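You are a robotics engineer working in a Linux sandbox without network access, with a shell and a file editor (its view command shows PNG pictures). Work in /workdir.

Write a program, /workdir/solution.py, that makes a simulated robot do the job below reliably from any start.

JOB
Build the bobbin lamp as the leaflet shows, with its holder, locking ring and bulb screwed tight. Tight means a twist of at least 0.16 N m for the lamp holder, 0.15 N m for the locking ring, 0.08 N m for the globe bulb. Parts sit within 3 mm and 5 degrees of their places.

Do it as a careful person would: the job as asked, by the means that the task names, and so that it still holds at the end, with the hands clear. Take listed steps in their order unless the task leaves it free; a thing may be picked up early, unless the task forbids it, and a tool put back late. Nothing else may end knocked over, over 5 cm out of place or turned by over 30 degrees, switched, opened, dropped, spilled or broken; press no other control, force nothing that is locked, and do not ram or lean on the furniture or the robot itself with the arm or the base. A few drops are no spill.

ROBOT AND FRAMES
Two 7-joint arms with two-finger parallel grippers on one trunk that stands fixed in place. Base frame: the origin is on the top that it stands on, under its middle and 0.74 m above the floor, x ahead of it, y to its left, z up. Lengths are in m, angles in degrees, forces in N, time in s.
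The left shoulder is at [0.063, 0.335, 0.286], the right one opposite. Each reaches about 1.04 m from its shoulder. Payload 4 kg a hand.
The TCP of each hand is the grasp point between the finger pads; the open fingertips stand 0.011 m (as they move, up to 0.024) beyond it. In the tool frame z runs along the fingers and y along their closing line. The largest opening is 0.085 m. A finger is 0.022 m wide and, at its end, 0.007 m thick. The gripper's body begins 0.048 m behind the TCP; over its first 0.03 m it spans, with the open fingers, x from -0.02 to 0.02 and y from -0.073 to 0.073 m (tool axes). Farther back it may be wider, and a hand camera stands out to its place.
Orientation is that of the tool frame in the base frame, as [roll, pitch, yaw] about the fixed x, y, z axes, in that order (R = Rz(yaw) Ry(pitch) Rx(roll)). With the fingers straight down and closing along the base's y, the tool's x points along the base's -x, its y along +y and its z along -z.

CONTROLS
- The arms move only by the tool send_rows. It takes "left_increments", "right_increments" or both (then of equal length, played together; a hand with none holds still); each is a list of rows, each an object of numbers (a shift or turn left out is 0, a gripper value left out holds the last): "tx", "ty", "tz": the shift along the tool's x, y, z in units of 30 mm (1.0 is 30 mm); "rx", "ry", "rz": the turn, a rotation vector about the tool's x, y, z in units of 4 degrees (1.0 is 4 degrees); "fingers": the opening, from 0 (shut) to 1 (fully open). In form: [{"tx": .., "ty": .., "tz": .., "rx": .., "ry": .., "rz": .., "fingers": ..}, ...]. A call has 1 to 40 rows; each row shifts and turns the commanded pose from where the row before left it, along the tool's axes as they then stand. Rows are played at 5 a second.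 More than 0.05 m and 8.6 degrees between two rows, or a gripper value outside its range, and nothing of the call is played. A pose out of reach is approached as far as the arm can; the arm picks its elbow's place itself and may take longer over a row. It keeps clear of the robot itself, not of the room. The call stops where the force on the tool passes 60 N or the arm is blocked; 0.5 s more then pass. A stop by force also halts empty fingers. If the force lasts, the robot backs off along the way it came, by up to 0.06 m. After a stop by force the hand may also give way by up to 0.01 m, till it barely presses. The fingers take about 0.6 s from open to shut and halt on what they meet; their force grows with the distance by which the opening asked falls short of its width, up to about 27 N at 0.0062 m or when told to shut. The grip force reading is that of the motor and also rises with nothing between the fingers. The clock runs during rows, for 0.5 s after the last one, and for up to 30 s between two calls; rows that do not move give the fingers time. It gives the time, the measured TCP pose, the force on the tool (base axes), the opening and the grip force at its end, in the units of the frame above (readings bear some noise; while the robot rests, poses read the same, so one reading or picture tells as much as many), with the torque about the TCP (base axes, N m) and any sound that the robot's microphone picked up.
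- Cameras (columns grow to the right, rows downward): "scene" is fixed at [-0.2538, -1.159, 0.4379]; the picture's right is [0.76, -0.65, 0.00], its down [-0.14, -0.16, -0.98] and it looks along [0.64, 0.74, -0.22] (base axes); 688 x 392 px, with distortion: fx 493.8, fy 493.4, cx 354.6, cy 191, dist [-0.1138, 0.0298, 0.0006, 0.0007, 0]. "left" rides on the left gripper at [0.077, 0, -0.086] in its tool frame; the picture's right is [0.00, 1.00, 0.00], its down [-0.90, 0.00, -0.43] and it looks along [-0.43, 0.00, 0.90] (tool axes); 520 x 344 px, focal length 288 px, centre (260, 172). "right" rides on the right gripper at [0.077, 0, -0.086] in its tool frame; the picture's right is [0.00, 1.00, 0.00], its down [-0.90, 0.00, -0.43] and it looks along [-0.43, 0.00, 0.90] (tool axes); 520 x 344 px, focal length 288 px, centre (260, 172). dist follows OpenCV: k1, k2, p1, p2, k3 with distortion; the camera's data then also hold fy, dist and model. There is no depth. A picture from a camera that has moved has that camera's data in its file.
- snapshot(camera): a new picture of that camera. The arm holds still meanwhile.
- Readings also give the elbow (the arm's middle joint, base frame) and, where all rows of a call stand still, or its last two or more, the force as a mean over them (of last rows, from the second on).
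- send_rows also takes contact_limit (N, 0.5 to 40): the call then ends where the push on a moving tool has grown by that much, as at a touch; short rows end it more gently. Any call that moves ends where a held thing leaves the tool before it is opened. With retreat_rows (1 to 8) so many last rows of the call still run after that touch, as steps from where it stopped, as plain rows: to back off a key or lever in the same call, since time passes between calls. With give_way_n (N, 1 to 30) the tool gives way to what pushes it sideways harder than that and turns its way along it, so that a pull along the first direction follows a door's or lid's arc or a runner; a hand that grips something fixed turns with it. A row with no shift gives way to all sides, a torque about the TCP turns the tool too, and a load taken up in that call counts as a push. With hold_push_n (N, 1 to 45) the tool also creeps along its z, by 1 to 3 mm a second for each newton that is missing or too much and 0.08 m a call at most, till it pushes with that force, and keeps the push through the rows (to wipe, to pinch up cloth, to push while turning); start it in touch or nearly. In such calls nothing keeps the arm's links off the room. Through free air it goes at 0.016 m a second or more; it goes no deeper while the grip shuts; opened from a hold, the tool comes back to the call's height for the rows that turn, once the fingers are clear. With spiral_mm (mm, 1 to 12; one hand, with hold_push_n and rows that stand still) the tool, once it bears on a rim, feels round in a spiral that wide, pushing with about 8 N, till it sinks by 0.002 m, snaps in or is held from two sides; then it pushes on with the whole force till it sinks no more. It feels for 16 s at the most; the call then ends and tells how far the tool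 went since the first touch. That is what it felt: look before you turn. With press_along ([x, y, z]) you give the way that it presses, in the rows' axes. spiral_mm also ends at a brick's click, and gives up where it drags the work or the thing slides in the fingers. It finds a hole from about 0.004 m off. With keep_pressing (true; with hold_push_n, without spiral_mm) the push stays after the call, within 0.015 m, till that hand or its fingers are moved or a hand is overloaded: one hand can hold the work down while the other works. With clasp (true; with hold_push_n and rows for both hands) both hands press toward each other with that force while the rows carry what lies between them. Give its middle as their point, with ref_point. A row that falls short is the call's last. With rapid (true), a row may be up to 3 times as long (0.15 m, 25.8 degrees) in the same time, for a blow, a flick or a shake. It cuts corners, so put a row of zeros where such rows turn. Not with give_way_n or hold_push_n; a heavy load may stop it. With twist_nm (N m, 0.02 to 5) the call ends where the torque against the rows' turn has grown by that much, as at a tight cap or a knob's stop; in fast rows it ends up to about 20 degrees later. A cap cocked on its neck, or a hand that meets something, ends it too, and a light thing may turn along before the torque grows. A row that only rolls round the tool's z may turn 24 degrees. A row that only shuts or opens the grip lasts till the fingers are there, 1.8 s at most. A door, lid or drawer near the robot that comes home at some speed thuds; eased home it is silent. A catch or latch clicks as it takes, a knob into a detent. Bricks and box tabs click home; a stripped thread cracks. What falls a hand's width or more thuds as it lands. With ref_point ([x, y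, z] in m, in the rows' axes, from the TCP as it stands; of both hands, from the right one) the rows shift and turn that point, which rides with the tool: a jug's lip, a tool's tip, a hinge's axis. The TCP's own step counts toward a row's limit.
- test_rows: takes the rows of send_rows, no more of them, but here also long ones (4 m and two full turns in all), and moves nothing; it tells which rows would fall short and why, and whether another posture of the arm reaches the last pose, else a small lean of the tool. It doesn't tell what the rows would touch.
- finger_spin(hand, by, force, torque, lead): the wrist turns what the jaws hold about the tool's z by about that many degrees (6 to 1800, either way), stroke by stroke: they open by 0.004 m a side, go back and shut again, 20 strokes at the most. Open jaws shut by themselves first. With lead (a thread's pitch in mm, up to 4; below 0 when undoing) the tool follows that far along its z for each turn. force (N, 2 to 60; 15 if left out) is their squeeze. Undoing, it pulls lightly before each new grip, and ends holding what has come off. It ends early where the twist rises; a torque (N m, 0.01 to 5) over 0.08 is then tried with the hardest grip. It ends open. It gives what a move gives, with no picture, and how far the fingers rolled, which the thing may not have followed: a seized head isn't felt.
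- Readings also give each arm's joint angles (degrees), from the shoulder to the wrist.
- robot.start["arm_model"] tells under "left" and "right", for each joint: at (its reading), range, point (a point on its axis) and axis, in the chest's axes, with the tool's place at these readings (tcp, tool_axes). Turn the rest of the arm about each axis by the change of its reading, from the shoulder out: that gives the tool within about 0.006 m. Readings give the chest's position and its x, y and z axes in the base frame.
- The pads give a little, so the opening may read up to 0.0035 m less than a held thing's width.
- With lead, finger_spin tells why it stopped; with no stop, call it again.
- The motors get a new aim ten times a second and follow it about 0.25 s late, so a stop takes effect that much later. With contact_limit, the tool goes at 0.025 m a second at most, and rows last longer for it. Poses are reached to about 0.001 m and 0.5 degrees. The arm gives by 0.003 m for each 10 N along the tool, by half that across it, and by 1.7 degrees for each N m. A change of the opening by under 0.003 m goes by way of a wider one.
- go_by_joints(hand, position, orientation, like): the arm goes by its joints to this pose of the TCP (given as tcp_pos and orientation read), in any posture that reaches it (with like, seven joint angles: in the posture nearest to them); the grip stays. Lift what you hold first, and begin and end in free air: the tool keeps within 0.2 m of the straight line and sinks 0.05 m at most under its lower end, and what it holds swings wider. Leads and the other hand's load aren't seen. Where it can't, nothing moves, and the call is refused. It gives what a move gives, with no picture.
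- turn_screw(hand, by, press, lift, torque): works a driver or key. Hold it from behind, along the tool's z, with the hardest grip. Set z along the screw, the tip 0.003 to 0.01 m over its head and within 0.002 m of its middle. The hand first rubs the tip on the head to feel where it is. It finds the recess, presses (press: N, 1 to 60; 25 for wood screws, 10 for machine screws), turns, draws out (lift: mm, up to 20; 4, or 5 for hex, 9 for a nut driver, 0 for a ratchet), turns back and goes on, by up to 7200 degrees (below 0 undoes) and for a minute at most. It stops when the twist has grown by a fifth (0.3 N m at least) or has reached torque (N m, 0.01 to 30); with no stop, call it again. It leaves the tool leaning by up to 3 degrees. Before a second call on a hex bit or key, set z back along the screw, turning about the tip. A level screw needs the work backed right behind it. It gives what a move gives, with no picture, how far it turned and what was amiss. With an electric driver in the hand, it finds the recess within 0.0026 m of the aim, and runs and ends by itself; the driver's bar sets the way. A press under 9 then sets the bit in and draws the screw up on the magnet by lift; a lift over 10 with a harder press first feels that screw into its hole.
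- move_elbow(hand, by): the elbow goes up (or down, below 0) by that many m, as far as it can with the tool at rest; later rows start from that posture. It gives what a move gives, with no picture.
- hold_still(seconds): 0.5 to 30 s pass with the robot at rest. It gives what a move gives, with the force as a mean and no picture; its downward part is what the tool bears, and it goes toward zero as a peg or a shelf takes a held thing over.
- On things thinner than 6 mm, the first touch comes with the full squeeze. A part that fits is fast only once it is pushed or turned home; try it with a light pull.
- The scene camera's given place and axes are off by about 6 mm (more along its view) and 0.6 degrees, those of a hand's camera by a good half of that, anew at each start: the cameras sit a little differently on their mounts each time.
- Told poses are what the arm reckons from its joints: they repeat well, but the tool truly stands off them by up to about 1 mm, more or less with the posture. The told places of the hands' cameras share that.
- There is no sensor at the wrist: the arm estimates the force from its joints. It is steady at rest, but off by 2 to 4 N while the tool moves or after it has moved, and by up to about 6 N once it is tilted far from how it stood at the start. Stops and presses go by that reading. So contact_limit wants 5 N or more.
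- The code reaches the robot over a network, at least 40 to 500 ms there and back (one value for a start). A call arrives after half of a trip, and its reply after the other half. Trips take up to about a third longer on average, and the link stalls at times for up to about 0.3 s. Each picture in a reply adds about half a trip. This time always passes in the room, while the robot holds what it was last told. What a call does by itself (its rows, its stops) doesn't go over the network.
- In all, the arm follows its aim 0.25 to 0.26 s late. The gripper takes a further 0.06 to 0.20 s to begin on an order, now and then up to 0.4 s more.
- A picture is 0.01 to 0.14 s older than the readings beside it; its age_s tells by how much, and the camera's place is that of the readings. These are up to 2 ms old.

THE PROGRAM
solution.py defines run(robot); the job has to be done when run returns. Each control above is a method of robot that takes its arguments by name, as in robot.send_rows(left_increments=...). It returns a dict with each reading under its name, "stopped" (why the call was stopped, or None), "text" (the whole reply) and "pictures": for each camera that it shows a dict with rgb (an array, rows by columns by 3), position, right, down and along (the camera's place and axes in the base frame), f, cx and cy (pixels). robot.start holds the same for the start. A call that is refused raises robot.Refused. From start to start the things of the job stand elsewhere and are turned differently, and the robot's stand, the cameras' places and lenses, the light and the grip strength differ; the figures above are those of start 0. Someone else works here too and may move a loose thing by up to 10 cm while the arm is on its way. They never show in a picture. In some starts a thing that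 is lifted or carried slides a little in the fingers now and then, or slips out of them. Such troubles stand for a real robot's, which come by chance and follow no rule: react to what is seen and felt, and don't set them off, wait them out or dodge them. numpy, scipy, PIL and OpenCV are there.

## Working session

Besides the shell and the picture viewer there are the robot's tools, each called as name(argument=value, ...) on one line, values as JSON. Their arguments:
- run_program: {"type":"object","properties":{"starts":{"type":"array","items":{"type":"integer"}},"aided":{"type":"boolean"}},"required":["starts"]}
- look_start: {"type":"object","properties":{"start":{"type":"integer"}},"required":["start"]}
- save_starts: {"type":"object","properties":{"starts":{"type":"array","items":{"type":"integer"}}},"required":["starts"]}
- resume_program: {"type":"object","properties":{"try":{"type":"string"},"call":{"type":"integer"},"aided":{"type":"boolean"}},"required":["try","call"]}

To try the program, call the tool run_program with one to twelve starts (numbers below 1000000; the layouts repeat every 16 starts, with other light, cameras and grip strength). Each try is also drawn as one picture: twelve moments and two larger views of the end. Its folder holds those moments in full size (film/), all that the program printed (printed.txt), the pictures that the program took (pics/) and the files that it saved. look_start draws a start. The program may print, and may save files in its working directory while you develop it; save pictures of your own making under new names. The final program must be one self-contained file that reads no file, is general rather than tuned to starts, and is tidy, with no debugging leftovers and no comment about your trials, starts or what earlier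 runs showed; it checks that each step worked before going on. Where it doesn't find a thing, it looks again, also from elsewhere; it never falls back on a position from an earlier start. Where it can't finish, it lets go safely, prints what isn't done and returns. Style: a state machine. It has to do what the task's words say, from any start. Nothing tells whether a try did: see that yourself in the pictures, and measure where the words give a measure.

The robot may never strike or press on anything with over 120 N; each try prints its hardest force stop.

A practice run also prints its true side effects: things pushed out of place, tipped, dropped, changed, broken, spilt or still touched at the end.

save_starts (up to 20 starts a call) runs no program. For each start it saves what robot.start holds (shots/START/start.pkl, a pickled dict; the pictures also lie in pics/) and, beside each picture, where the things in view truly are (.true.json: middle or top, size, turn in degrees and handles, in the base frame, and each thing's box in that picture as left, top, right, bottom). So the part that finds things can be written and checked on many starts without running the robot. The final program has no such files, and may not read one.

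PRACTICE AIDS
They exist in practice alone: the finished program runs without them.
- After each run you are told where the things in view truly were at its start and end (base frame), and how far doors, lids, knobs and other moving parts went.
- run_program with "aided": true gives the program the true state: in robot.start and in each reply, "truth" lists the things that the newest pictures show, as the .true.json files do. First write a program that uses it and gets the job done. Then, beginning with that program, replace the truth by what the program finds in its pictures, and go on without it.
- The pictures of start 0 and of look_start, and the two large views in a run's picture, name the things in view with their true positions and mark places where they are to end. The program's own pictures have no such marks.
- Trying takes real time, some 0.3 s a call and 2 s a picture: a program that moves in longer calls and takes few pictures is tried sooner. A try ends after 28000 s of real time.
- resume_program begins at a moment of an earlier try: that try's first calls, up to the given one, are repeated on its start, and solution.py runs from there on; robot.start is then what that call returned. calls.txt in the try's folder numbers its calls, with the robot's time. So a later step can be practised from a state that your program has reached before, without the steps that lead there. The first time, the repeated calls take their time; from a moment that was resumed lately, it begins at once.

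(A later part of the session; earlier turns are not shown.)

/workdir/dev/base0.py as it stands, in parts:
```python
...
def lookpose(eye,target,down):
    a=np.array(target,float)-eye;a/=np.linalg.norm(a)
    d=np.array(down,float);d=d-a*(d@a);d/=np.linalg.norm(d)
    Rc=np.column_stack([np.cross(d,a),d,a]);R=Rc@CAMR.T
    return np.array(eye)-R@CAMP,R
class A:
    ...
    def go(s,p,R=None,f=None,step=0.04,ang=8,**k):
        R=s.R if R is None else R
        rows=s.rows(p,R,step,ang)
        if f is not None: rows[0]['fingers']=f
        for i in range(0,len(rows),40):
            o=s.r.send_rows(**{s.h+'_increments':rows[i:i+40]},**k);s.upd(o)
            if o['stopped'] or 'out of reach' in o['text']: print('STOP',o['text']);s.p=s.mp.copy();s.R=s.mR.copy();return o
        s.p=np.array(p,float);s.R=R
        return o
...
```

run_program(starts=[0])

```text
start 0: the program ran to its end; ended at 24 s after 12 calls; force stops 0; side effects: none; picture: runs/004_start0/film.png
truly, at the start (base frame, m): wooden bobbin middle [0.533, -0.025, 0.02], turned 65.0 degrees; brass spacer middle [0.45, -0.276, 0.024], turned 0.0 degrees; wooden bobbin middle [0.28, -0.048, 0.022], turned 160.0 degrees; brass spacer middle [0.39, -0.276, 0.024], turned 0.0 degrees; wooden bobbin middle [0.366, -0.133, 0.022], turned 138.0 degrees; brass spacer middle [0.33, -0.276, 0.024], turned 0.0 degrees; wooden bobbin middle [0.646, -0.29, 0.022], turned -61.0 degrees; brass spacer middle [0.27, -0.276, 0.024], turned 0.0 degrees; wooden bobbin middle [0.391, -0.022, 0.017], turned -178.0 degrees; neck collar middle [0.483, -0.368, 0.006], turned 142.0 degrees; leaf shade middle [0.943, -0.08, 0.06], turned -38.0 degrees; lamp holder middle [0.911, -0.246, 0.041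], turned 13.0 degrees; locking ring middle [0.515, -0.299, 0.018], turned 40.0 degrees; globe bulb middle [0.624, -0.046, 0.05], turned 8.0 degrees; lamp leaflet middle [0.605, 0.181, 0.133], turned 2.0 degrees; lamp plinth middle [0.58, -0.151, 0.103], turned 0.0 degrees
truly, at the end (base frame, m): wooden bobbin middle [0.533, -0.025, 0.02], turned 65.0 degrees; brass spacer middle [0.45, -0.276, 0.024], turned 0.0 degrees; wooden bobbin middle [0.28, -0.048, 0.022], turned 160.0 degrees; brass spacer middle [0.39, -0.276, 0.024], turned 0.0 degrees; wooden bobbin middle [0.366, -0.133, 0.022], turned 138.0 degrees; brass spacer middle [0.33, -0.276, 0.024], turned 0.0 degrees; wooden bobbin middle [0.646, -0.29, 0.022], turned -61.0 degrees; brass spacer middle [0.27, -0.276, 0.024], turned 0.0 degrees; wooden bobbin middle [0.391, -0.022, 0.017], turned -178.0 degrees; neck collar middle [0.483, -0.368, 0.006], turned 142.0 degrees; leaf shade middle [0.943, -0.08, 0.06], turned -38.0 degrees; lamp holder middle [0.911, -0.246, 0.041], turned 13.0 degrees; locking ring middle [0.515, -0.299, 0.018], turned 40.0 degrees; globe bulb middle [0.624, -0.046, 0.05], turned 8.0 degrees; lamp leaflet middle [0.605, 0.181, 0.133], turned 2.0 degrees; lamp plinth middle [0.58, -0.151, 0.103], turned 0.0 degrees
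e: 0.0
right_joint angles: [0.7, 29.1, 42.8, 75.9, -19.5, 82.3, -139.0]
right_elbow: [0.2679, -0.334, 0.652]
left joints allow a turn about the tool's z of: [30.0, -330.0]
chest position: [0.0001, 0.0, 0.2858]
chest axes: [[1.0, 0.0, 0.0], [0.0, 1.0, 0.0], [0.0, 0.0, 1.0]]
[0.6052, -0.0074, 0.3311] [25.8, 40.1, 11.6, 47.9, -27.2, 86.4, -107.1]
[0.4953, 0.12, 0.2865] [43.6, 35.2, 11.1, 64.9, -24.8, 69.7, -118.7]
STOP clock: 15.5
left_tcp_pos: [0.4135, 0.1349, 0.5288]
left_orientation: [-179.5, 0.6, -179.9]
left_contact_force: [0.7, -2.2, -0.6]
left_moment: [0.36, -0.05, -0.1]
left_gripper_width: 0.0851
left_grasp_force: 0.1
left_joint angles: [23.4, 17.5, -9.4, 44.1, 3.0, 117.8, 148.9]
left_elbow: [0.1768, 0.2851, 0.687]
right_tcp_pos: [0.6442, 0.1197, 0.2855]
right_orientation: [-179.9, 20.8, -90.0]
right_contact_force: [-0.4, -0.8, 0.1]
right_moment: [-0.05, -0.23, 0.05]
right_gripper_width: 0.0851
right_grasp_force: 0.0
right_joint angles: [30.4, 65.4, 11.2, 2.9, -29.1, 100.4, -124.9]
right_elbow: [0.393, -0.1411, 0.46]
right hand out of reach, approached as far as the arm can: row 5 (row 5: joint 4 at its end (1 is at the shoulder); short by 0.035 m and 0.0 degrees)
right joints allow a turn about the tool's z of: [50.0, -300.0]
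chest position: [0.0001, 0.0, 0.2858]
chest axes: [[1.0, 0.0, 0.0], [0.0, 1.0, 0.0], [0.0, 0.0, 1.0]]
[0.6442, 0.1197, 0.2855] [30.4, 65.4, 11.2, 2.9, -29.1, 100.4, -124.9]
STOP clock: 20.1
left_tcp_pos: [0.4135, 0.1348, 0.5287]
left_orientation: [-179.5, 0.6, -179.9]
left_contact_force: [1.0, -1.5, -1.0]
left_moment: [0.31, 0.05, -0.12]
left_gripper_width: 0.0851
left_grasp_force: 0.2
left_joint angles: [23.4, 17.5, -9.5, 44.1, 3.0, 117.8, 148.9]
left_elbow: [0.1768, 0.2851, 0.687]
right_tcp_pos: [0.672, 0.1027, 0.2523]
right_orientation: [-179.5, 20.9, -90.0]
right_contact_force: [-1.4, 1.2, 0.4]
right_moment: [-0.28, -0.15, -0.03]
right_gripper_width: 0.0851
right_grasp_force: 0.1
right_joint angles: [28.1, 68.7, 20.1, 1.7, -38.3, 98.9, -122.2]
right_elbow: [0.409, -0.15, 0.4369]
right hand out of reach, approached as far as the arm can: row 2 (row 2: joint 4 at its end (1 is at the shoulder); short by 0.029 m and 0.0 degrees)
right joints allow a turn about the tool's z of: [50.0, -290.0]
chest position: [0.0001, 0.0, 0.2858]
chest axes: [[1.0, 0.0, 0.0], [0.0, 1.0, 0.0], [0.0, 0.0, 1.0]]
[0.672, 0.1027, 0.2523] [28.1, 68.7, 20.1, 1.7, -38.3, 98.9, -122.2]
[0.4944, 0.08, 0.2072] [46.2, 35.7, 20.0, 80.6, -34.8, 58.6, -104.2]
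```

```bash
cd /workdir; python3 - <<'E'
import cv2,glob,numpy as np
fs=sorted(glob.glob('runs/004_start0/pics/*_right.png'))[1:]
ims=[cv2.resize(cv2.imread(f)[::-1,::-1],None,fx=1.6,fy=1.6,interpolation=cv2.INTER_CUBIC) for f in fs]
cv2.imwrite('pics/a.png',np.vstack([np.hstack([ims[1],ims[2]]),np.hstack([ims[4],ims[3]])]))
cv2.imwrite('pics/b.png',cv2.resize(cv2.imread(fs[0])[::-1,::-1],None,fx=2.5,fy=2.5,interpolation=cv2.INTER_CUBIC))
E
```

```text
(no output)
```

View /workdir/pics/a.png

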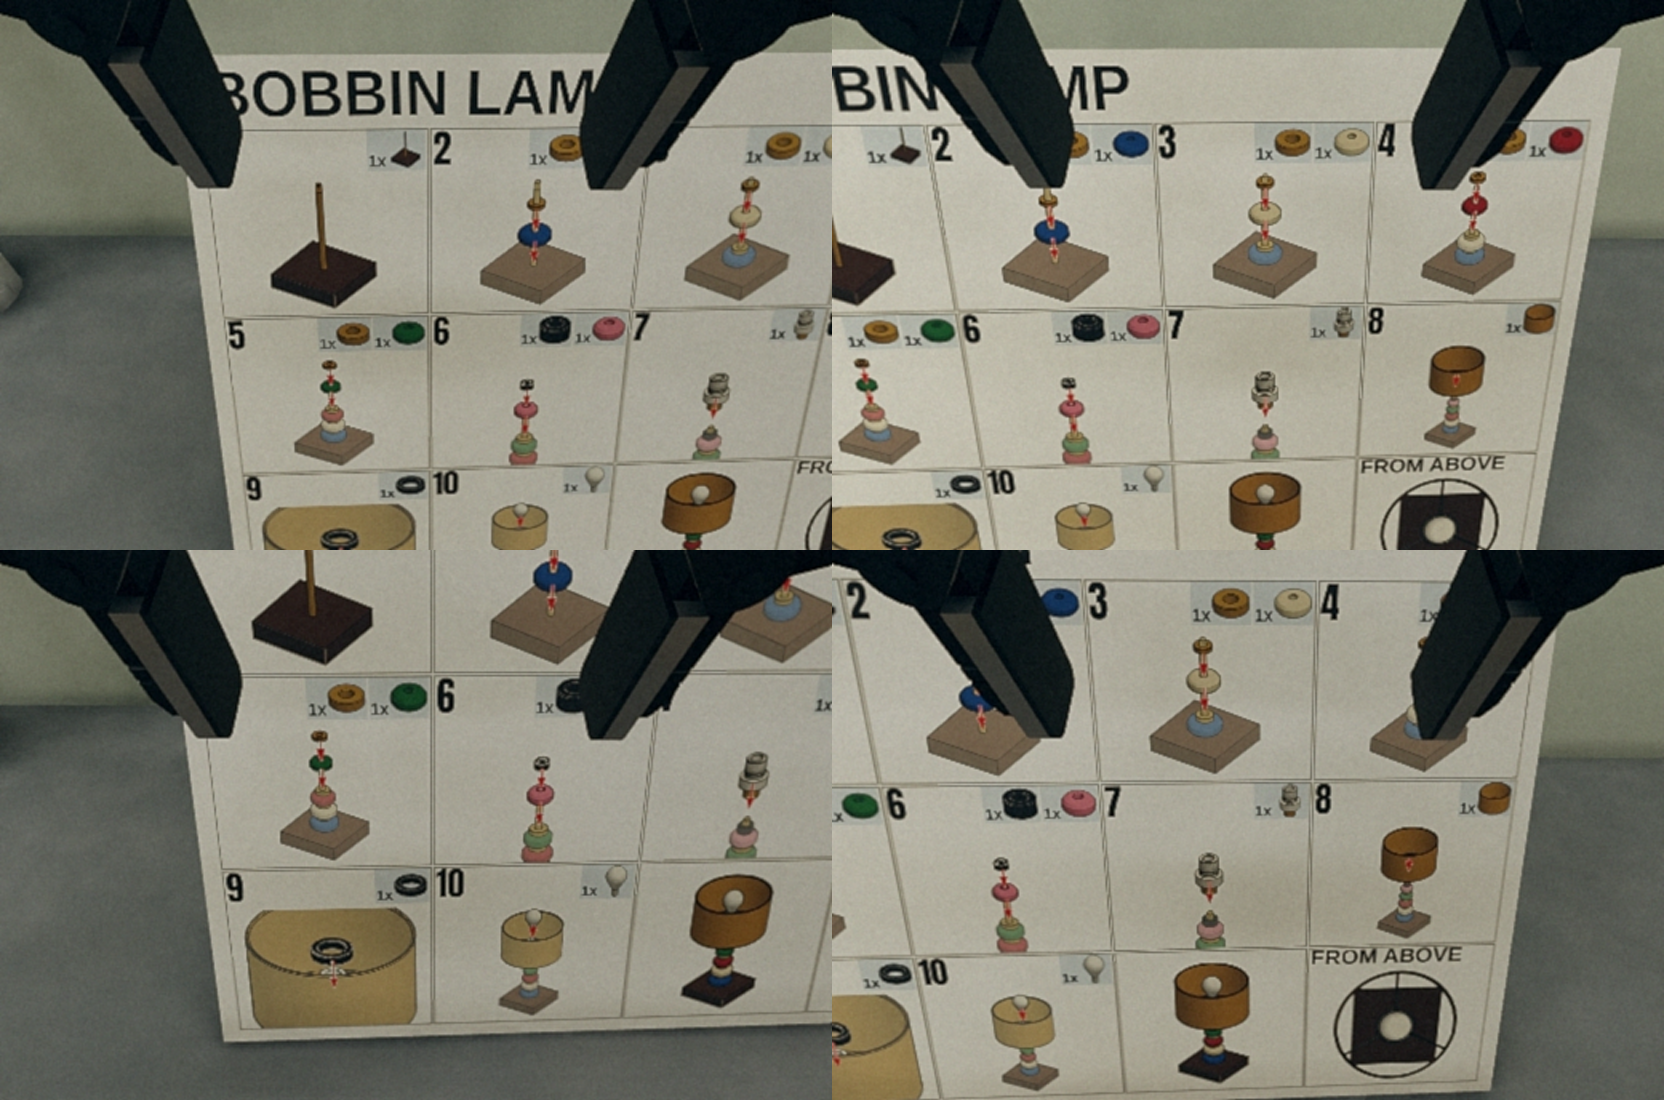

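```bash
cd /workdir; python3 - <<'E'
s=open('dev/base0.py').read()
s=s.replace("print('STOP',o['text'])","print('STOP',o['stopped'],[l for l in o['text'].split(chr(10)) if 'reach' in l])")
open('dev/base0.py','w').write(s)
E
cat dev/base0.py - > solution.py <<'E'
def run(robot):
    L=A(robot,'left');R=A(robot,'right')
    o=L.go([0.38,0.15,0.48])
    def view(tgt,head,elev,d,via=0.33):
        h=np.array([np.cos(np.radians(head)),np.sin(np.radians(head)),0])
        a=h*np.cos(np.radians(elev))-np.array([0,0,1])*np.sin(np.radians(elev))
        tgt=np.array(tgt)
        p,Q=lookpose(tgt-a*d,tgt,h*np.sin(np.radians(elev))+np.array([0,0,1])*np.cos(np.radians(elev)))
        if via:
            R.go([R.p[0],R.p[1],max(via,R.p[2])]); R.go([p[0],p[1],max(via,p[2])],Q)
        o=R.go(p,Q,f=1);print(np.round(p,3),o['right_tcp_pos'],o['right_joint angles'])
        robot.snapshot(camera='right')
    view([0.411,-0.137,0.041],40,50,0.16,0.28)
    view([0.411,-0.137,0.041],40,88,0.15,0)
    view([0.42,-0.276,0.024],30,55,0.15,0.2)
    view([0.634,-0.295,0.018],10,55,0.145,0.25)
    view([0.60,-0.30,0.018],10,88,0.145,0)
    view([0.58,-0.151,0.19],30,30,0.15,0.28)
    view([0.58,-0.151,0.10],30,30,0.28,0)
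    view([0.739,-0.045,0.05],20,35,0.19,0.28)
    view([0.911,-0.081,0.05],15,50,0.26,0.25)
E
```

```text
(no output)
```

run_program(starts=[5])

```text
start 5: the program ran to its end; ended at 45 s after 31 calls; force stops 0; side effects: none; picture: runs/005_start5/film.png
truly, at the start (base frame, m): wooden bobbin middle [0.357, -0.043, 0.022], turned 69.0 degrees; brass spacer middle [0.45, -0.276, 0.024], turned 0.0 degrees; wooden bobbin middle [0.249, -0.212, 0.022], turned -43.0 degrees; brass spacer middle [0.39, -0.276, 0.024], turned 0.0 degrees; wooden bobbin middle [0.723, -0.362, 0.01], turned 97.0 degrees; brass spacer middle [0.33, -0.276, 0.024], turned 0.0 degrees; wooden bobbin middle [0.57, -0.305, 0.022], turned -101.0 degrees; brass spacer middle [0.27, -0.276, 0.024], turned 0.0 degrees; wooden bobbin middle [0.228, -0.032, 0.022], turned 162.0 degrees; neck collar middle [0.275, -0.37, 0.006], turned 11.0 degrees; leaf shade middle [0.911, -0.081, 0.061], turned -14.0 degrees; lamp holder middle [0.411, -0.137, 0.041], turned 5.0 degrees; locking ring middle [0.634, -0.295, 0.018], turned 25.0 degrees; globe bulb middle [0.739, -0.045, 0.05], turned -71.0 degrees; lamp plinth middle [0.58, -0.151, 0.103], turned 0.0 degrees; lamp board middle [0.58, -0.181, 0.015], turned 0.0 degrees
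truly, at the end (base frame, m): wooden bobbin middle [0.357, -0.043, 0.022], turned 69.0 degrees; brass spacer middle [0.45, -0.276, 0.024], turned 0.0 degrees; wooden bobbin middle [0.249, -0.212, 0.022], turned -43.0 degrees; brass spacer middle [0.39, -0.276, 0.024], turned 0.0 degrees; wooden bobbin middle [0.723, -0.362, 0.01], turned 97.0 degrees; brass spacer middle [0.33, -0.276, 0.024], turned 0.0 degrees; wooden bobbin middle [0.57, -0.305, 0.022], turned -101.0 degrees; brass spacer middle [0.27, -0.276, 0.024], turned 0.0 degrees; wooden bobbin middle [0.228, -0.032, 0.022], turned 162.0 degrees; neck collar middle [0.275, -0.37, 0.006], turned 11.0 degrees; leaf shade middle [0.911, -0.081, 0.061], turned -14.0 degrees; lamp holder middle [0.411, -0.137, 0.041], turned 5.0 degrees; locking ring middle [0.634, -0.295, 0.018], turned 25.0 degrees; globe bulb middle [0.739, -0.045, 0.05], turned -71.0 degrees; lamp plinth middle [0.58, -0.151, 0.103], turned 0.0 degrees; lamp board middle [0.58, -0.181, 0.015], turned 0.0 degrees
[ 0.406 -0.141  0.1  ] [0.4067, -0.1417, 0.0994] [40.3, 23.5, 19.1, 128.2, -37.6, 19.1, -129.0]
[ 0.435 -0.117  0.081] [0.4351, -0.1175, 0.0817] [48.8, 50.4, 30.9, 83.3, -17.3, 75.1, -155.2]
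[ 0.424 -0.274  0.075] [0.4243, -0.2743, 0.0742] [23.8, 27.3, 24.4, 128.9, -42.4, 22.9, -113.8]
[ 0.641 -0.294  0.065] [0.641, -0.2946, 0.0657] [23.0, 48.8, 35.2, 88.0, -39.6, 45.8, -142.7]
[ 0.631 -0.295  0.053] [0.63, -0.2947, 0.0537] [14.7, 71.8, 37.4, 38.9, -29.1, 99.1, -162.2]
STOP None ['right hand out of reach, approached as far as the arm can: row 5 (row 5: joint 6 at its end (1 is at the shoulder); short by 0.026 m and 1.0 degrees)']
[ 0.565 -0.16   0.238] [0.5661, -0.1601, 0.238] [12.0, 16.4, -1.1, 112.1, -27.2, 20.5, -140.5]
[ 0.467 -0.216  0.213] [0.4684, -0.2158, 0.2129] [-8.6, 7.4, -15.8, 131.5, -50.3, 14.2, -110.7]
[ 0.696 -0.061  0.122] [0.697, -0.0609, 0.1226] [36.5, 45.3, 22.2, 85.0, -32.1, 25.0, -158.8]
STOP None ['right hand out of reach, approached as far as the arm can: row 3 (row 3: joint 7 at its end (1 is at the shoulder); short by 0.005 m and 1.0 degrees)']
STOP None ['right hand out of reach, approached as far as the arm can: row 1 (row 1: joint 7 at its end (1 is at the shoulder); short by 0.02 m and 2.0 degrees)']
[ 0.842 -0.099  0.185] [0.8102, -0.0922, 0.2332] [24.9, 69.2, 86.0, 13.9, -82.8, 91.1, -174.4]
```

```bash
cd /workdir; cat > dev/mont.py <<'E'
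import cv2,glob,sys,numpy as np
def mont(ims,n,sc=1,out='pics/a.png'):
    ims=[cv2.resize(i,None,fx=sc,fy=sc,interpolation=cv2.INTER_CUBIC if sc>1 else cv2.INTER_AREA) for i in ims]
    H=max(i.shape[0] for i in ims);W=max(i.shape[1] for i in ims)
    ims=[cv2.copyMakeBorder(i,0,H-i.shape[0],0,W-i.shape[1],0) for i in ims]
    while len(ims)%n: ims.append(np.zeros_like(ims[0]))
    cv2.imwrite(out,np.vstack([np.hstack(ims[k:k+n]) for k in range(0,len(ims),n)]))
if __name__=='__main__':
    ims=[]
    for f in sys.argv[3:]:
        im=cv2.imread(f);cv2.putText(im,f.split('/')[-1][:-4],(3,14),0,0.45,(255,0,255),1);ims.append(im)
    mont(ims,int(sys.argv[1]),float(sys.argv[2]))
E
python3 - <<'E'
import cv2,glob,numpy as np,sys
sys.path.insert(0,'dev')
from mont import mont
fs=sorted(glob.glob('runs/005_start5/pics/*_right.png'))[1:]
ims=[cv2.imread(f)[::-1,::-1][22:322,110:410] for f in fs]
mont(ims,3,1.7)
E
```

```text
(no output)
```

View /workdir/pics/a.png

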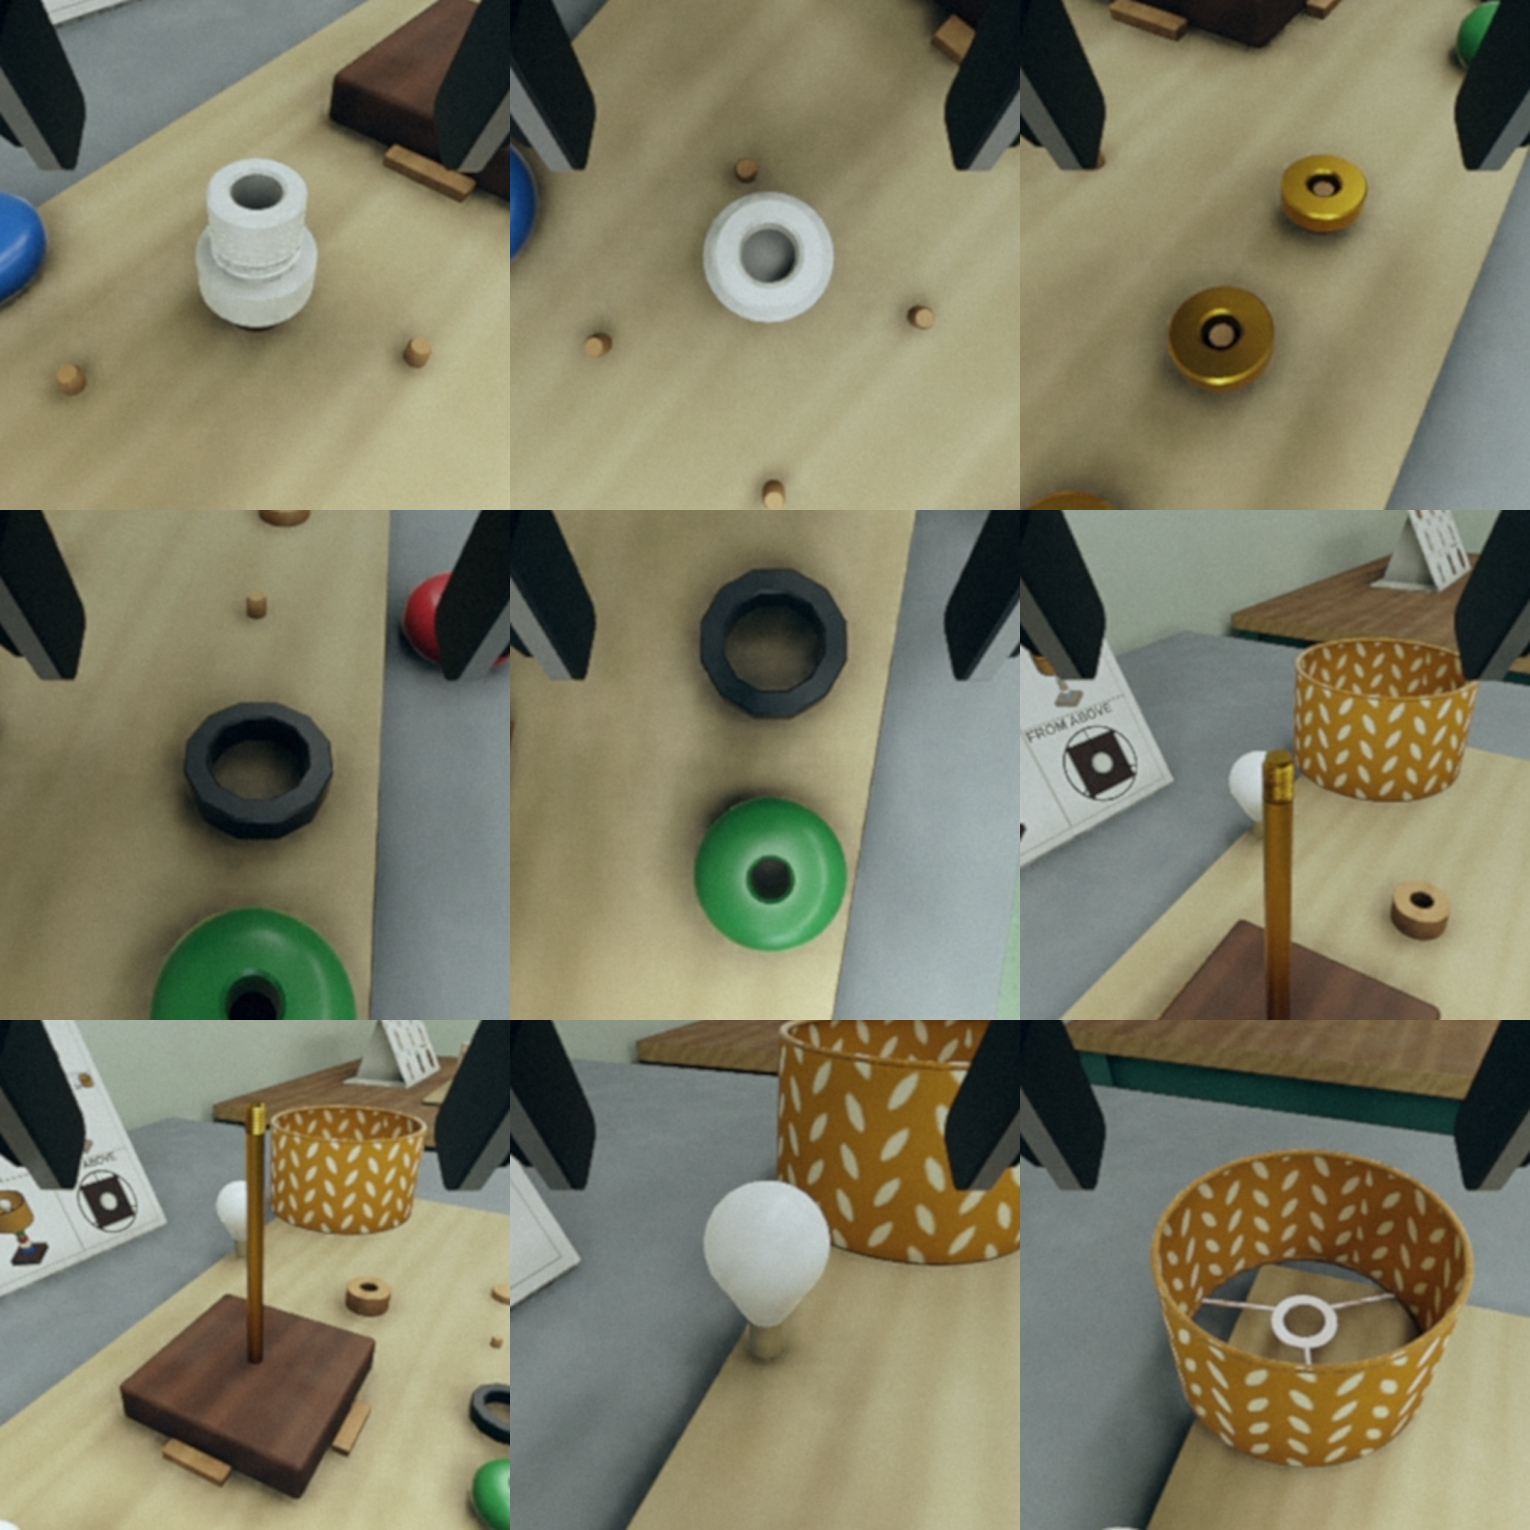

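```bash
cd /workdir; python3 - <<'E'
import pickle,numpy as np
from scipy.spatial.transform import Rotation as Rot
np.set_printoptions(precision=4,suppress=True)
for s in (0,7):
  d=pickle.load(open(f'shots/{s}/start.pkl','rb'))
  for h in('right','left')[:2-(s>0)]:
    m=d['arm_model'][h];R=np.eye(3);t=np.zeros(3)
    for a,p,ax in zip(m['at'],m['point'],m['axis']):
        p=np.array(p);ax=np.array(ax)/np.linalg.norm(ax)
        print(h,R@p+t,R@ax)
        r=Rot.from_rotvec(-np.radians(a)*ax).as_matrix()
        t=t+R@(p-r@p);R=R@r
    print(R@np.array(m['tcp'])+t,R@np.array(m['tool_axes']).T)
for s in range(16):
    d=pickle.load(open(f'shots/{s}/start.pkl','rb'));c=d['pictures']['right']
    R=Rot.from_euler('xyz',d['right_orientation'],degrees=True).as_matrix()
    print(s,R.T@(c['position']-d['right_tcp_pos']),R.T@c['along'],c['f'],c['cx'],c['cy'],c['rgb'].shape,c.get('dist'),d['chest position'],d['arm_model']['right']['point'][0],d['left_tcp_pos'],d['right_tcp_pos'])
E
```

```text
right [ 0.06   -0.33   -0.1283] [0. 0. 1.]
right [ 0.06   -0.3354 -0.    ] [-0.0001  1.      0.    ]
right [ 0.06   -0.3418  0.2104] [-0.0001  0.0001 -1.    ]
right [ 0.06   -0.3354  0.4207] [-0.  1.  0.]
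right [ 0.0599 -0.3291  0.6292] [-0.  0. -1.]
right [ 0.0599 -0.3289  0.7351] [-0.  1. -0.]
right [ 0.0599 -0.3287  0.9026] [-0.  0. -1.]
[ 0.0599 -0.3287  1.0446] [[-1.      0.0001  0.    ]
 [-0.0001 -1.     -0.    ]
 [ 0.     -0.      1.    ]]
left [ 0.06    0.33   -0.1283] [ 0.  0. -1.]
left [ 0.0601  0.3354 -0.    ] [0.0001 1.     0.    ]
left [0.0599 0.3418 0.2104] [-0.0001 -0.      1.    ]
left [0.06   0.3354 0.4207] [ 0.  1. -0.]
left [0.06   0.329  0.6291] [-0.0001  0.      1.    ]
left [0.0599 0.3289 0.7351] [-0.  1. -0.]
left [0.0599 0.3286 0.9026] [-0.0001 -0.      1.    ]
[0.0599 0.3286 1.0446] [[-1.     -0.0001 -0.0001]
 [ 0.0001 -1.     -0.    ]
 [-0.0001 -0.      1.    ]]
right [ 0.06   -0.33   -0.1283] [0. 0. 1.]
right [ 0.06   -0.3354  0.    ] [-0.  1.  0.]
right [ 0.06   -0.3418  0.2105] [ 0.0001  0.     -1.    ]
right [ 0.06   -0.3354  0.4208] [-0.0001  1.     -0.    ]
right [ 0.06   -0.329   0.6292] [-0.0001 -0.0001 -1.    ]
right [ 0.06   -0.3289  0.7351] [-0.0001  1.     -0.0001]
right [ 0.06   -0.3286  0.9026] [ 0. -0. -1.]
[ 0.0599 -0.3286  1.0446] [[-1.      0.0001 -0.    ]
 [-0.0001 -1.      0.    ]
 [-0.      0.      1.    ]]
0 [ 0.0771  0.0002 -0.0869] [-0.4306 -0.0006  0.9026] 288.0 260.0 172.0 (344, 520, 3) None [0.0001, 0.0, 0.2858] [0.06, -0.33, -0.1283] [0.4595, 0.0255, 0.3682] [0.5078, -0.5338, 0.2983]
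1 [ 0.0773 -0.0006 -0.0869] [-0.4302 -0.0014  0.9028] 288.0 260.0 172.0 (344, 520, 3) None [-0.0001, 0.0001, 0.2857] [0.06, -0.33, -0.1283] [0.4543, -0.0718, 0.3691] [0.4736, -0.5321, 0.3158]
2 [ 0.0767 -0.0009 -0.087 ] [-0.4313 -0.0015  0.9022] 288.0 260.0 172.0 (344, 520, 3) None [-0.0001, -0.0, 0.2858] [0.06, -0.33, -0.1283] [0.4608, -0.0088, 0.3688] [0.4767, -0.4931, 0.3591]
3 [ 0.0773 -0.0008 -0.087 ] [-0.4312  0.      0.9022] 288.0 260.0 172.0 (344, 520, 3) None [-0.0, 0.0003, 0.2857] [0.06, -0.33, -0.1283] [0.4564, -0.0559, 0.3686] [0.408, -0.4758, 0.3635]
4 [ 0.077   0.0007 -0.0868] [-0.4305  0.0002  0.9026] 288.0 260.0 172.0 (344, 520, 3) None [0.0, -0.0001, 0.2858] [0.06, -0.33, -0.1283] [0.457, 0.0521, 0.3683] [0.4275, -0.4097, 0.2908]
5 [ 0.0762 -0.0003 -0.0869] [-0.4307 -0.0013  0.9025] 288.0 260.0 172.0 (344, 520, 3) None [0.0, -0.0001, 0.2858] [0.06, -0.33, -0.1283] [0.4541, -0.0682, 0.3687] [0.4334, -0.4245, 0.3076]
6 [ 0.0769 -0.0005 -0.0871] [-0.4286 -0.0006  0.9035] 288.0 260.0 172.0 (344, 520, 3) None [-0.0001, 0.0001, 0.2858] [0.06, -0.33, -0.1283] [0.4574, 0.0447, 0.3684] [0.4085, -0.359, 0.3195]
7 [ 0.0762  0.     -0.0872] [-0.4301  0.0009  0.9028] 288.0 260.0 172.0 (344, 520, 3) None [-0.0, 0.0, 0.2859] [0.06, -0.33, -0.1283] [0.4596, 0.0125, 0.3683] [0.4502, -0.4365, 0.2879]
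8 [ 0.077   0.0011 -0.087 ] [-0.4332 -0.0009  0.9014] 288.0 260.0 172.0 (344, 520, 3) None [-0.0001, -0.0001, 0.2859] [0.06, -0.33, -0.1283] [0.458, 0.0445, 0.3688] [0.3731, -0.2685, 0.3592]
9 [ 0.0772  0.0008 -0.0872] [-0.4299  0.0003  0.9028] 288.0 260.0 172.0 (344, 520, 3) None [-0.0001, -0.0, 0.286] [0.06, -0.33, -0.1283] [0.4581, -0.0457, 0.3686] [0.3921, -0.4443, 0.309]
10 [ 0.0769  0.0007 -0.0872] [-0.4287  0.0021  0.9034] 288.0 260.0 172.0 (344, 520, 3) None [-0.0001, -0.0001, 0.2858] [0.06, -0.33, -0.1283] [0.459, -0.0223, 0.3685] [0.3997, -0.3684, 0.3295]
11 [ 0.0778 -0.0004 -0.0871] [-0.4301 -0.0008  0.9028] 288.0 260.0 172.0 (344, 520, 3) None [0.0, 0.0001, 0.2858] [0.06, -0.33, -0.1283] [0.5431, 0.0219, 0.288] [0.3771, -0.263, 0.3334]
12 [ 0.0762 -0.0006 -0.0872] [-0.4298 -0.0012  0.903 ] 288.0 260.0 172.0 (344, 520, 3) None [-0.0, 0.0, 0.2858] [0.06, -0.33, -0.1283] [0.4585, 0.042, 0.3686] [0.4069, -0.3606, 0.3351]
13 [ 0.0767  0.0004 -0.087 ] [-0.4301  0.0006  0.9029] 288.0 260.0 172.0 (344, 520, 3) None [0.0001, 0.0, 0.2859] [0.06, -0.33, -0.1283] [0.4572, -0.0472, 0.3682] [0.4354, -0.3891, 0.2763]
14 [ 0.0767 -0.0007 -0.0873] [-0.4292  0.0004  0.9032] 288.0 260.0 172.0 (344, 520, 3) None [-0.0, -0.0, 0.2859] [0.06, -0.33, -0.1283] [0.457, 0.0486, 0.3685] [0.3397, -0.3101, 0.3597]
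15 [ 0.0765 -0.0002 -0.087 ] [-0.4296  0.0003  0.9031] 288.0 260.0 172.0 (344, 520, 3) None [0.0001, -0.0001, 0.2857] [0.06, -0.33, -0.1283] [0.4594, 0.0117, 0.3684] [0.5175, -0.4351, 0.2703]
```

```bash
cd /workdir; cat > dev/base1.py <<'E'
import numpy as np, cv2, time, pickle
from scipy.spatial.transform import Rotation as Rot
np.set_printoptions(precision=4,suppress=True,linewidth=160)
def rpy(o): return Rot.from_euler('xyz',o,degrees=True).as_matrix()
def torpy(R): return Rot.from_matrix(R).as_euler('xyz',degrees=True).tolist()
def Rz(a):
    c,s=np.cos(np.radians(a)),np.sin(np.radians(a));return np.array([[c,-s,0],[s,c,0],[0,0,1.]])
def Ry(a):
    c,s=np.cos(np.radians(a)),np.sin(np.radians(a));return np.array([[c,0,s],[0,1.,0],[-s,0,c]])
DOWN=np.diag([-1.,1,-1]);UP=np.array([0,0,1.])
def ori(head,tilt=0): return Rz(head)@Ry(-tilt)@DOWN   # tilt>0: fingers point along the heading, camera goes low
CAMP=np.array([0.077,0,-0.087]); 
_al=np.array([-0.43,0,0.903]);_al/=np.linalg.norm(_al)
CAMR=np.column_stack([[0,1,0],np.cross(_al,[0,1,0]),_al])
SH=np.array([0.06,-0.33,0.2858]);L1,L2,L3=0.4207,0.3143,0.3095
def wrap(a): return (a+180)%360-180
def ik(p,R,q3=0):
    w=np.array(p)-L3*R[:,2]-SH
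    c=(w@w-L1*L1-L2*L2)/(2*L1*L2)
    if abs(c)>1: return []
    q4=np.degrees(np.arccos(c))
    v=Rz(-q3)@(np.array([0,0,L1])+Ry(q4)@np.array([0,0,L2]))
    r=np.hypot(v[0],v[2])
    if abs(w[2])>r: return []
    q2=np.degrees(np.arccos(w[2]/r)-np.arctan2(v[0],v[2]))
    u=Ry(q2)@v
    q1=wrap(np.degrees(np.arctan2(w[1],w[0])-np.arctan2(u[1],u[0])))
    M=(Rz(q1)@Ry(q2)@Rz(-q3)@Ry(q4)).T@R@Rz(180)
    b=np.degrees(np.arccos(np.clip(M[2,2],-1,1)));a=np.degrees(np.arctan2(M[1,2],M[0,2]));g=np.degrees(np.arctan2(M[2,1],-M[2,0]))
    return [np.array([q1,q2,q3,q4,wrap(-a),b,wrap(-g)]),np.array([q1,q2,q3,q4,wrap(180-a),-b,wrap(180-g)])]
def posture(p,R):
    best=None
    for q3 in (0,20,-20,40,-40,60):
        for q in ik(p,R,q3):
            if not(12<q[3]<142 and abs(q[5])<113 and abs(q[6])<168 and abs(q[4])<168): continue
            cost=abs(q3)+0.5*abs(q[4])+max(0,20-abs(q[5]))*3
            if best is None or cost<best[0]: best=(cost,q)
    return None if best is None else best[1]
def lookpose(tgt,head,elev,d):
    R=ori(head,90-elev-25.46)
    eye=np.array(tgt)-d*(R@_al)
    return eye-R@CAMP,R
class A:
    def __init__(s,robot,h):
        s.r=robot;s.h=h;s.upd(robot.start)
    def upd(s,o):
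        s.o=o;s.p=np.array(o[s.h+'_tcp_pos']);s.R=rpy(o[s.h+'_orientation']);return o
    def say(s,tag):
        o=s.o;h=s.h
        ex=[l for l in o['text'].split('\n') if not l.startswith(('left_','right_','chest','clock','stops so','right joints allow','left joints allow'))]
        print(tag,'t',o['clock'],s.p,o[h+'_orientation'],'F',o[h+'_contact_force'],'M',o[h+'_moment'],'w',o[h+'_gripper_width'],o[h+'_grasp_force'],'q',np.round(o[h+'_joint angles']).astype(int).tolist(),ex)
    def rows(s,p,R,step=0.04,ang=8):
        p=np.array(p,float);rv=Rot.from_matrix(s.R.T@R).as_rotvec()
        n=max(1,int(np.ceil(max(np.linalg.norm(p-s.p)/step,np.degrees(np.linalg.norm(rv))/ang))))
        out=[];Rc=s.R
        for i in range(n):
            t=Rc.T@(p-s.p)/n/0.03;r=np.degrees(rv)/n/4
            out.append(dict(tx=t[0],ty=t[1],tz=t[2],rx=r[0],ry=r[1],rz=r[2]));Rc=Rc@Rot.from_rotvec(rv/n).as_matrix()
        return [{k:float(v) for k,v in r.items()} for r in out]
    def send(s,rows,**k): return s.upd(s.r.send_rows(**{s.h+'_increments':rows},**k))
    def go(s,p,R=None,f=None,step=0.04,ang=8,**k):
        R=s.R if R is None else R
        rows=s.rows(p,R,step,ang)
        if f is not None: rows[0]['fingers']=f
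        for i in range(0,len(rows),40):
            o=s.send(rows[i:i+40],**k)
            if o['stopped'] or 'out of reach' in o['text']: s.say('STOP');return o
        return o
    def grip(s,w): return s.send([dict(fingers=float(np.clip(w/0.085,0,1)))])
    def joints(s,p,R,like=None):
        if like is None: like=posture(p,R)
        return s.upd(s.r.go_by_joints(hand=s.h,position=[float(x) for x in p],orientation=torpy(R),like=[float(x) for x in like]))
    def snap(s,cam='right'):
        o=s.r.snapshot(camera=cam);s.truth=o.get('truth');return o
    def tell(s,name):
        print('  TRUTH',[(t['centre'],t['tilt'],t['yaw']) for t in s.truth if name in t['name']])
E
cat dev/base1.py - > solution.py <<'E'
ROD=np.array([0.58,-0.151,0.194])
def run(robot):
    L=A(robot,'left');R=A(robot,'right')
    L.go([0.36,0.15,0.47]);L.say('park')
    H=-110
    def pick(c,w,head,zt):
        Q=ori(head);p=np.array([c[0],c[1],zt])
        R.joints([c[0],c[1],0.26],Q);R.say('above')
        R.go(p+[0,0,0.05],Q,f=min(1,(w+0.02)/0.085));R.say('pre')
        R.go(p,Q,step=0.02);R.say('at')
        R.grip(0);R.say('grip')
        R.go([c[0],c[1],0.26],Q);R.say('lift')
    def thread(hb):
        Q=ori(H)
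        R.joints(ROD+[0,0,0.06],Q);R.say('over')
        R.go(ROD+[0,0,hb+0.005],Q,step=0.02);R.say('near')
        R.go(ROD+[0,0,hb+0.005],Q,step=0.02);R.say('near')
        R.snap()
        R.go(ROD+[0,0,-0.042],Q,step=0.005,contact_limit=6);R.say('down')
        if R.p[2]>ROD[2]:
            R.send([{}]*3,hold_push_n=8,spiral_mm=4);R.say('spiral')
            R.go([R.p[0],R.p[1],ROD[2]-0.042],Q,step=0.005,contact_limit=6);R.say('down')
        R.grip(R.o['right_gripper_width']+0.012);R.say('open')
        R.go([R.p[0],R.p[1],0.26],Q);R.snap();R.tell('plinth')
    pick([0.357,-0.043],0.052,-60,0.012+0.024);thread(0.024)
    pick([0.45,-0.276],0.027,-90,0.042);thread(0.022)
    pick([0.57,-0.305],0.041,-180,0.012+0.025);thread(0.025)
    pick([0.39,-0.276],0.027,-90,0.042);thread(0.022)
E
```

```text
(no output)
```

run_program(starts=[5], aided=true)

```text
start 5: the program ran to its end; ended at 90 s after 53 calls; force stops 0; side effects: none; picture: runs/006_start5/film.png
truly, at the start (base frame, m): wooden bobbin middle [0.357, -0.043, 0.022], turned 69.0 degrees; brass spacer middle [0.45, -0.276, 0.024], turned 0.0 degrees; wooden bobbin middle [0.249, -0.212, 0.022], turned -43.0 degrees; brass spacer middle [0.39, -0.276, 0.024], turned 0.0 degrees; wooden bobbin middle [0.723, -0.362, 0.01], turned 97.0 degrees; brass spacer middle [0.33, -0.276, 0.024], turned 0.0 degrees; wooden bobbin middle [0.57, -0.305, 0.022], turned -101.0 degrees; brass spacer middle [0.27, -0.276, 0.024], turned 0.0 degrees; wooden bobbin middle [0.228, -0.032, 0.022], turned 162.0 degrees; neck collar middle [0.275, -0.37, 0.006], turned 11.0 degrees; leaf shade middle [0.911, -0.081, 0.061], turned -14.0 degrees; lamp holder middle [0.411, -0.137, 0.041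], turned 5.0 degrees; locking ring middle [0.634, -0.295, 0.018], turned 25.0 degrees; globe bulb middle [0.739, -0.045, 0.05], turned -71.0 degrees; lamp plinth middle [0.58, -0.151, 0.103], turned 0.0 degrees; lamp board middle [0.58, -0.181, 0.015], turned 0.0 degrees
truly, at the end (base frame, m): wooden bobbin middle [0.58, -0.152, 0.05], turned 13.0 degrees; brass spacer middle [0.58, -0.152, 0.064], turned -17.0 degrees; wooden bobbin middle [0.249, -0.212, 0.022], turned -43.0 degrees; brass spacer middle [0.58, -0.152, 0.092], turned -30.0 degrees; wooden bobbin middle [0.723, -0.362, 0.01], turned 97.0 degrees; brass spacer middle [0.33, -0.276, 0.024], turned 0.0 degrees; wooden bobbin middle [0.58, -0.152, 0.078], turned -30.0 degrees; brass spacer middle [0.27, -0.276, 0.024], turned 0.0 degrees; wooden bobbin middle [0.228, -0.032, 0.022], turned 162.0 degrees; neck collar middle [0.275, -0.37, 0.006], turned 11.0 degrees; leaf shade middle [0.911, -0.081, 0.061], turned -14.0 degrees; lamp holder middle [0.411, -0.137, 0.041], turned 5.0 degrees; locking ring middle [0.634, -0.295, 0.018], turned 25.0 degrees; globe bulb middle [0.739, -0.045, 0.05], turned -71.0 degrees; lamp plinth middle [0.58, -0.151, 0.103], turned 0.0 degrees; lamp board middle [0.58, -0.181, 0.015], turned 0.0 degrees
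6] [-179.7, -0.1, 0.0] F [1.5, -2.4, 0.1] M [0.28, 0.24, 0.14] w 0.042 21.7 q [3, 46, 0, 93, -1, 42, -2] []
lift t 59.2 [ 0.5703 -0.3046  0.261 ] [179.9, -0.1, 0.0] F [1.2, -1.7, -0.4] M [0.13, 0.35, -0.01] w 0.042 21.7 q [3, 29, 1, 76, 0, 75, -2] []
over t 62.6 [ 0.5796 -0.1506  0.2535] [179.8, 0.1, 69.7] F [0.9, -1.4, -0.8] M [0.0, 0.19, 0.11] w 0.0408 19.6 q [18, 35, -1, 67, 1, 78, 50] []
near t 63.6 [ 0.5805 -0.1511  0.2246] [-179.8, -0.1, 70.1] F [1.4, -1.7, 0.2] M [0.17, 0.35, 0.1] w 0.0408 19.6 q [18, 36, -2, 70, 1, 73, 51] []
near t 64.4 [ 0.5803 -0.1513  0.2235] [-179.8, -0.1, 70.1] F [1.8, -0.9, 0.3] M [0.12, 0.44, 0.12] w 0.0408 20.1 q [18, 36, -2, 70, 1, 73, 51] []
down t 68.2 [ 0.5798 -0.1514  0.1522] [179.8, 0.1, 70.1] F [1.8, -1.5, 0.7] M [0.02, 0.31, 0.04] w 0.0408 19.7 q [18, 40, -2, 78, 2, 62, 50] []
open t 69.2 [ 0.5799 -0.1514  0.1522] [179.8, 0.1, 70.1] F [1.7, -1.5, 0.8] M [-0.01, 0.31, 0.02] w 0.0528 0.0 q [18, 40, -2, 78, 2, 62, 50] []
  TRUTH [([0.58, -0.151, 0.103], 0, 0.0)]
above t 73.2 [ 0.3904 -0.276   0.2604] [-180.0, 0.2, 90.0] F [1.5, -0.6, 0.3] M [0.03, 0.31, -0.04] w 0.0528 0.0 q [8, 7, -2, 108, 0, 65, 80] []
pre t 74.8 [ 0.3889 -0.2754  0.0912] [-179.8, -0.1, 89.9] F [1.0, -1.7, -0.4] M [0.19, 0.35, 0.04] w 0.0468 0.0 q [9, 24, 0, 125, 0, 31, 81] []
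at t 76.0 [ 0.3906 -0.2756  0.0418] [-179.8, -0.1, 90.0] F [1.7, -1.7, 0.7] M [0.19, 0.33, 0.06] w 0.0468 0.1 q [8, 32, -1, 127, 1, 22, 80] []
grip t 77.2 [ 0.3912 -0.276   0.0417] [179.7, 0.1, 90.0] F [1.2, -1.6, 1.6] M [0.21, 0.25, 0.03] w 0.0267 22.3 q [9, 32, 0, 127, 1, 21, 80] []
lift t 79.0 [ 0.3896 -0.277   0.2612] [180.0, -0.1, 90.1] F [0.4, -0.3, -2.4] M [0.0, 0.04, 0.01] w 0.0267 22.0 q [6, 7, -3, 108, 0, 65, 81] []
over t 81.7 [ 0.5801 -0.151   0.2532] [179.9, 0.0, 70.1] F [1.3, -0.8, -0.7] M [0.0, 0.24, 0.02] w 0.0267 21.3 q [18, 35, -1, 67, 0, 78, 51] []
near t 82.7 [ 0.5792 -0.151   0.2214] [179.9, 0.0, 70.1] F [1.4, -1.0, 0.2] M [0.03, 0.32, 0.07] w 0.0267 22.1 q [18, 36, -1, 71, 1, 72, 51] []
near t 83.5 [ 0.5809 -0.1507  0.2217] [179.9, -0.1, 70.1] F [1.2, -1.2, -0.6] M [0.07, 0.3, 0.01] w 0.0267 21.8 q [18, 36, -1, 71, 0, 73, 51] []
down t 87.2 [ 0.5795 -0.1504  0.1516] [-179.7, -0.1, 69.5] F [4.2, -2.1, 0.0] M [0.13, 0.28, 0.08] w 0.0267 22.0 q [18, 40, -1, 77, 1, 63, 50] []
open t 88.7 [ 0.5791 -0.1508  0.1513] [-179.7, -0.1, 69.6] F [1.5, -1.1, 0.4] M [0.02, 0.3, 0.05] w 0.0384 0.0 q [18, 40, -1, 77, 1, 62, 50] []
  TRUTH [([0.58, -0.151, 0.103], 0, 0.0)]
```

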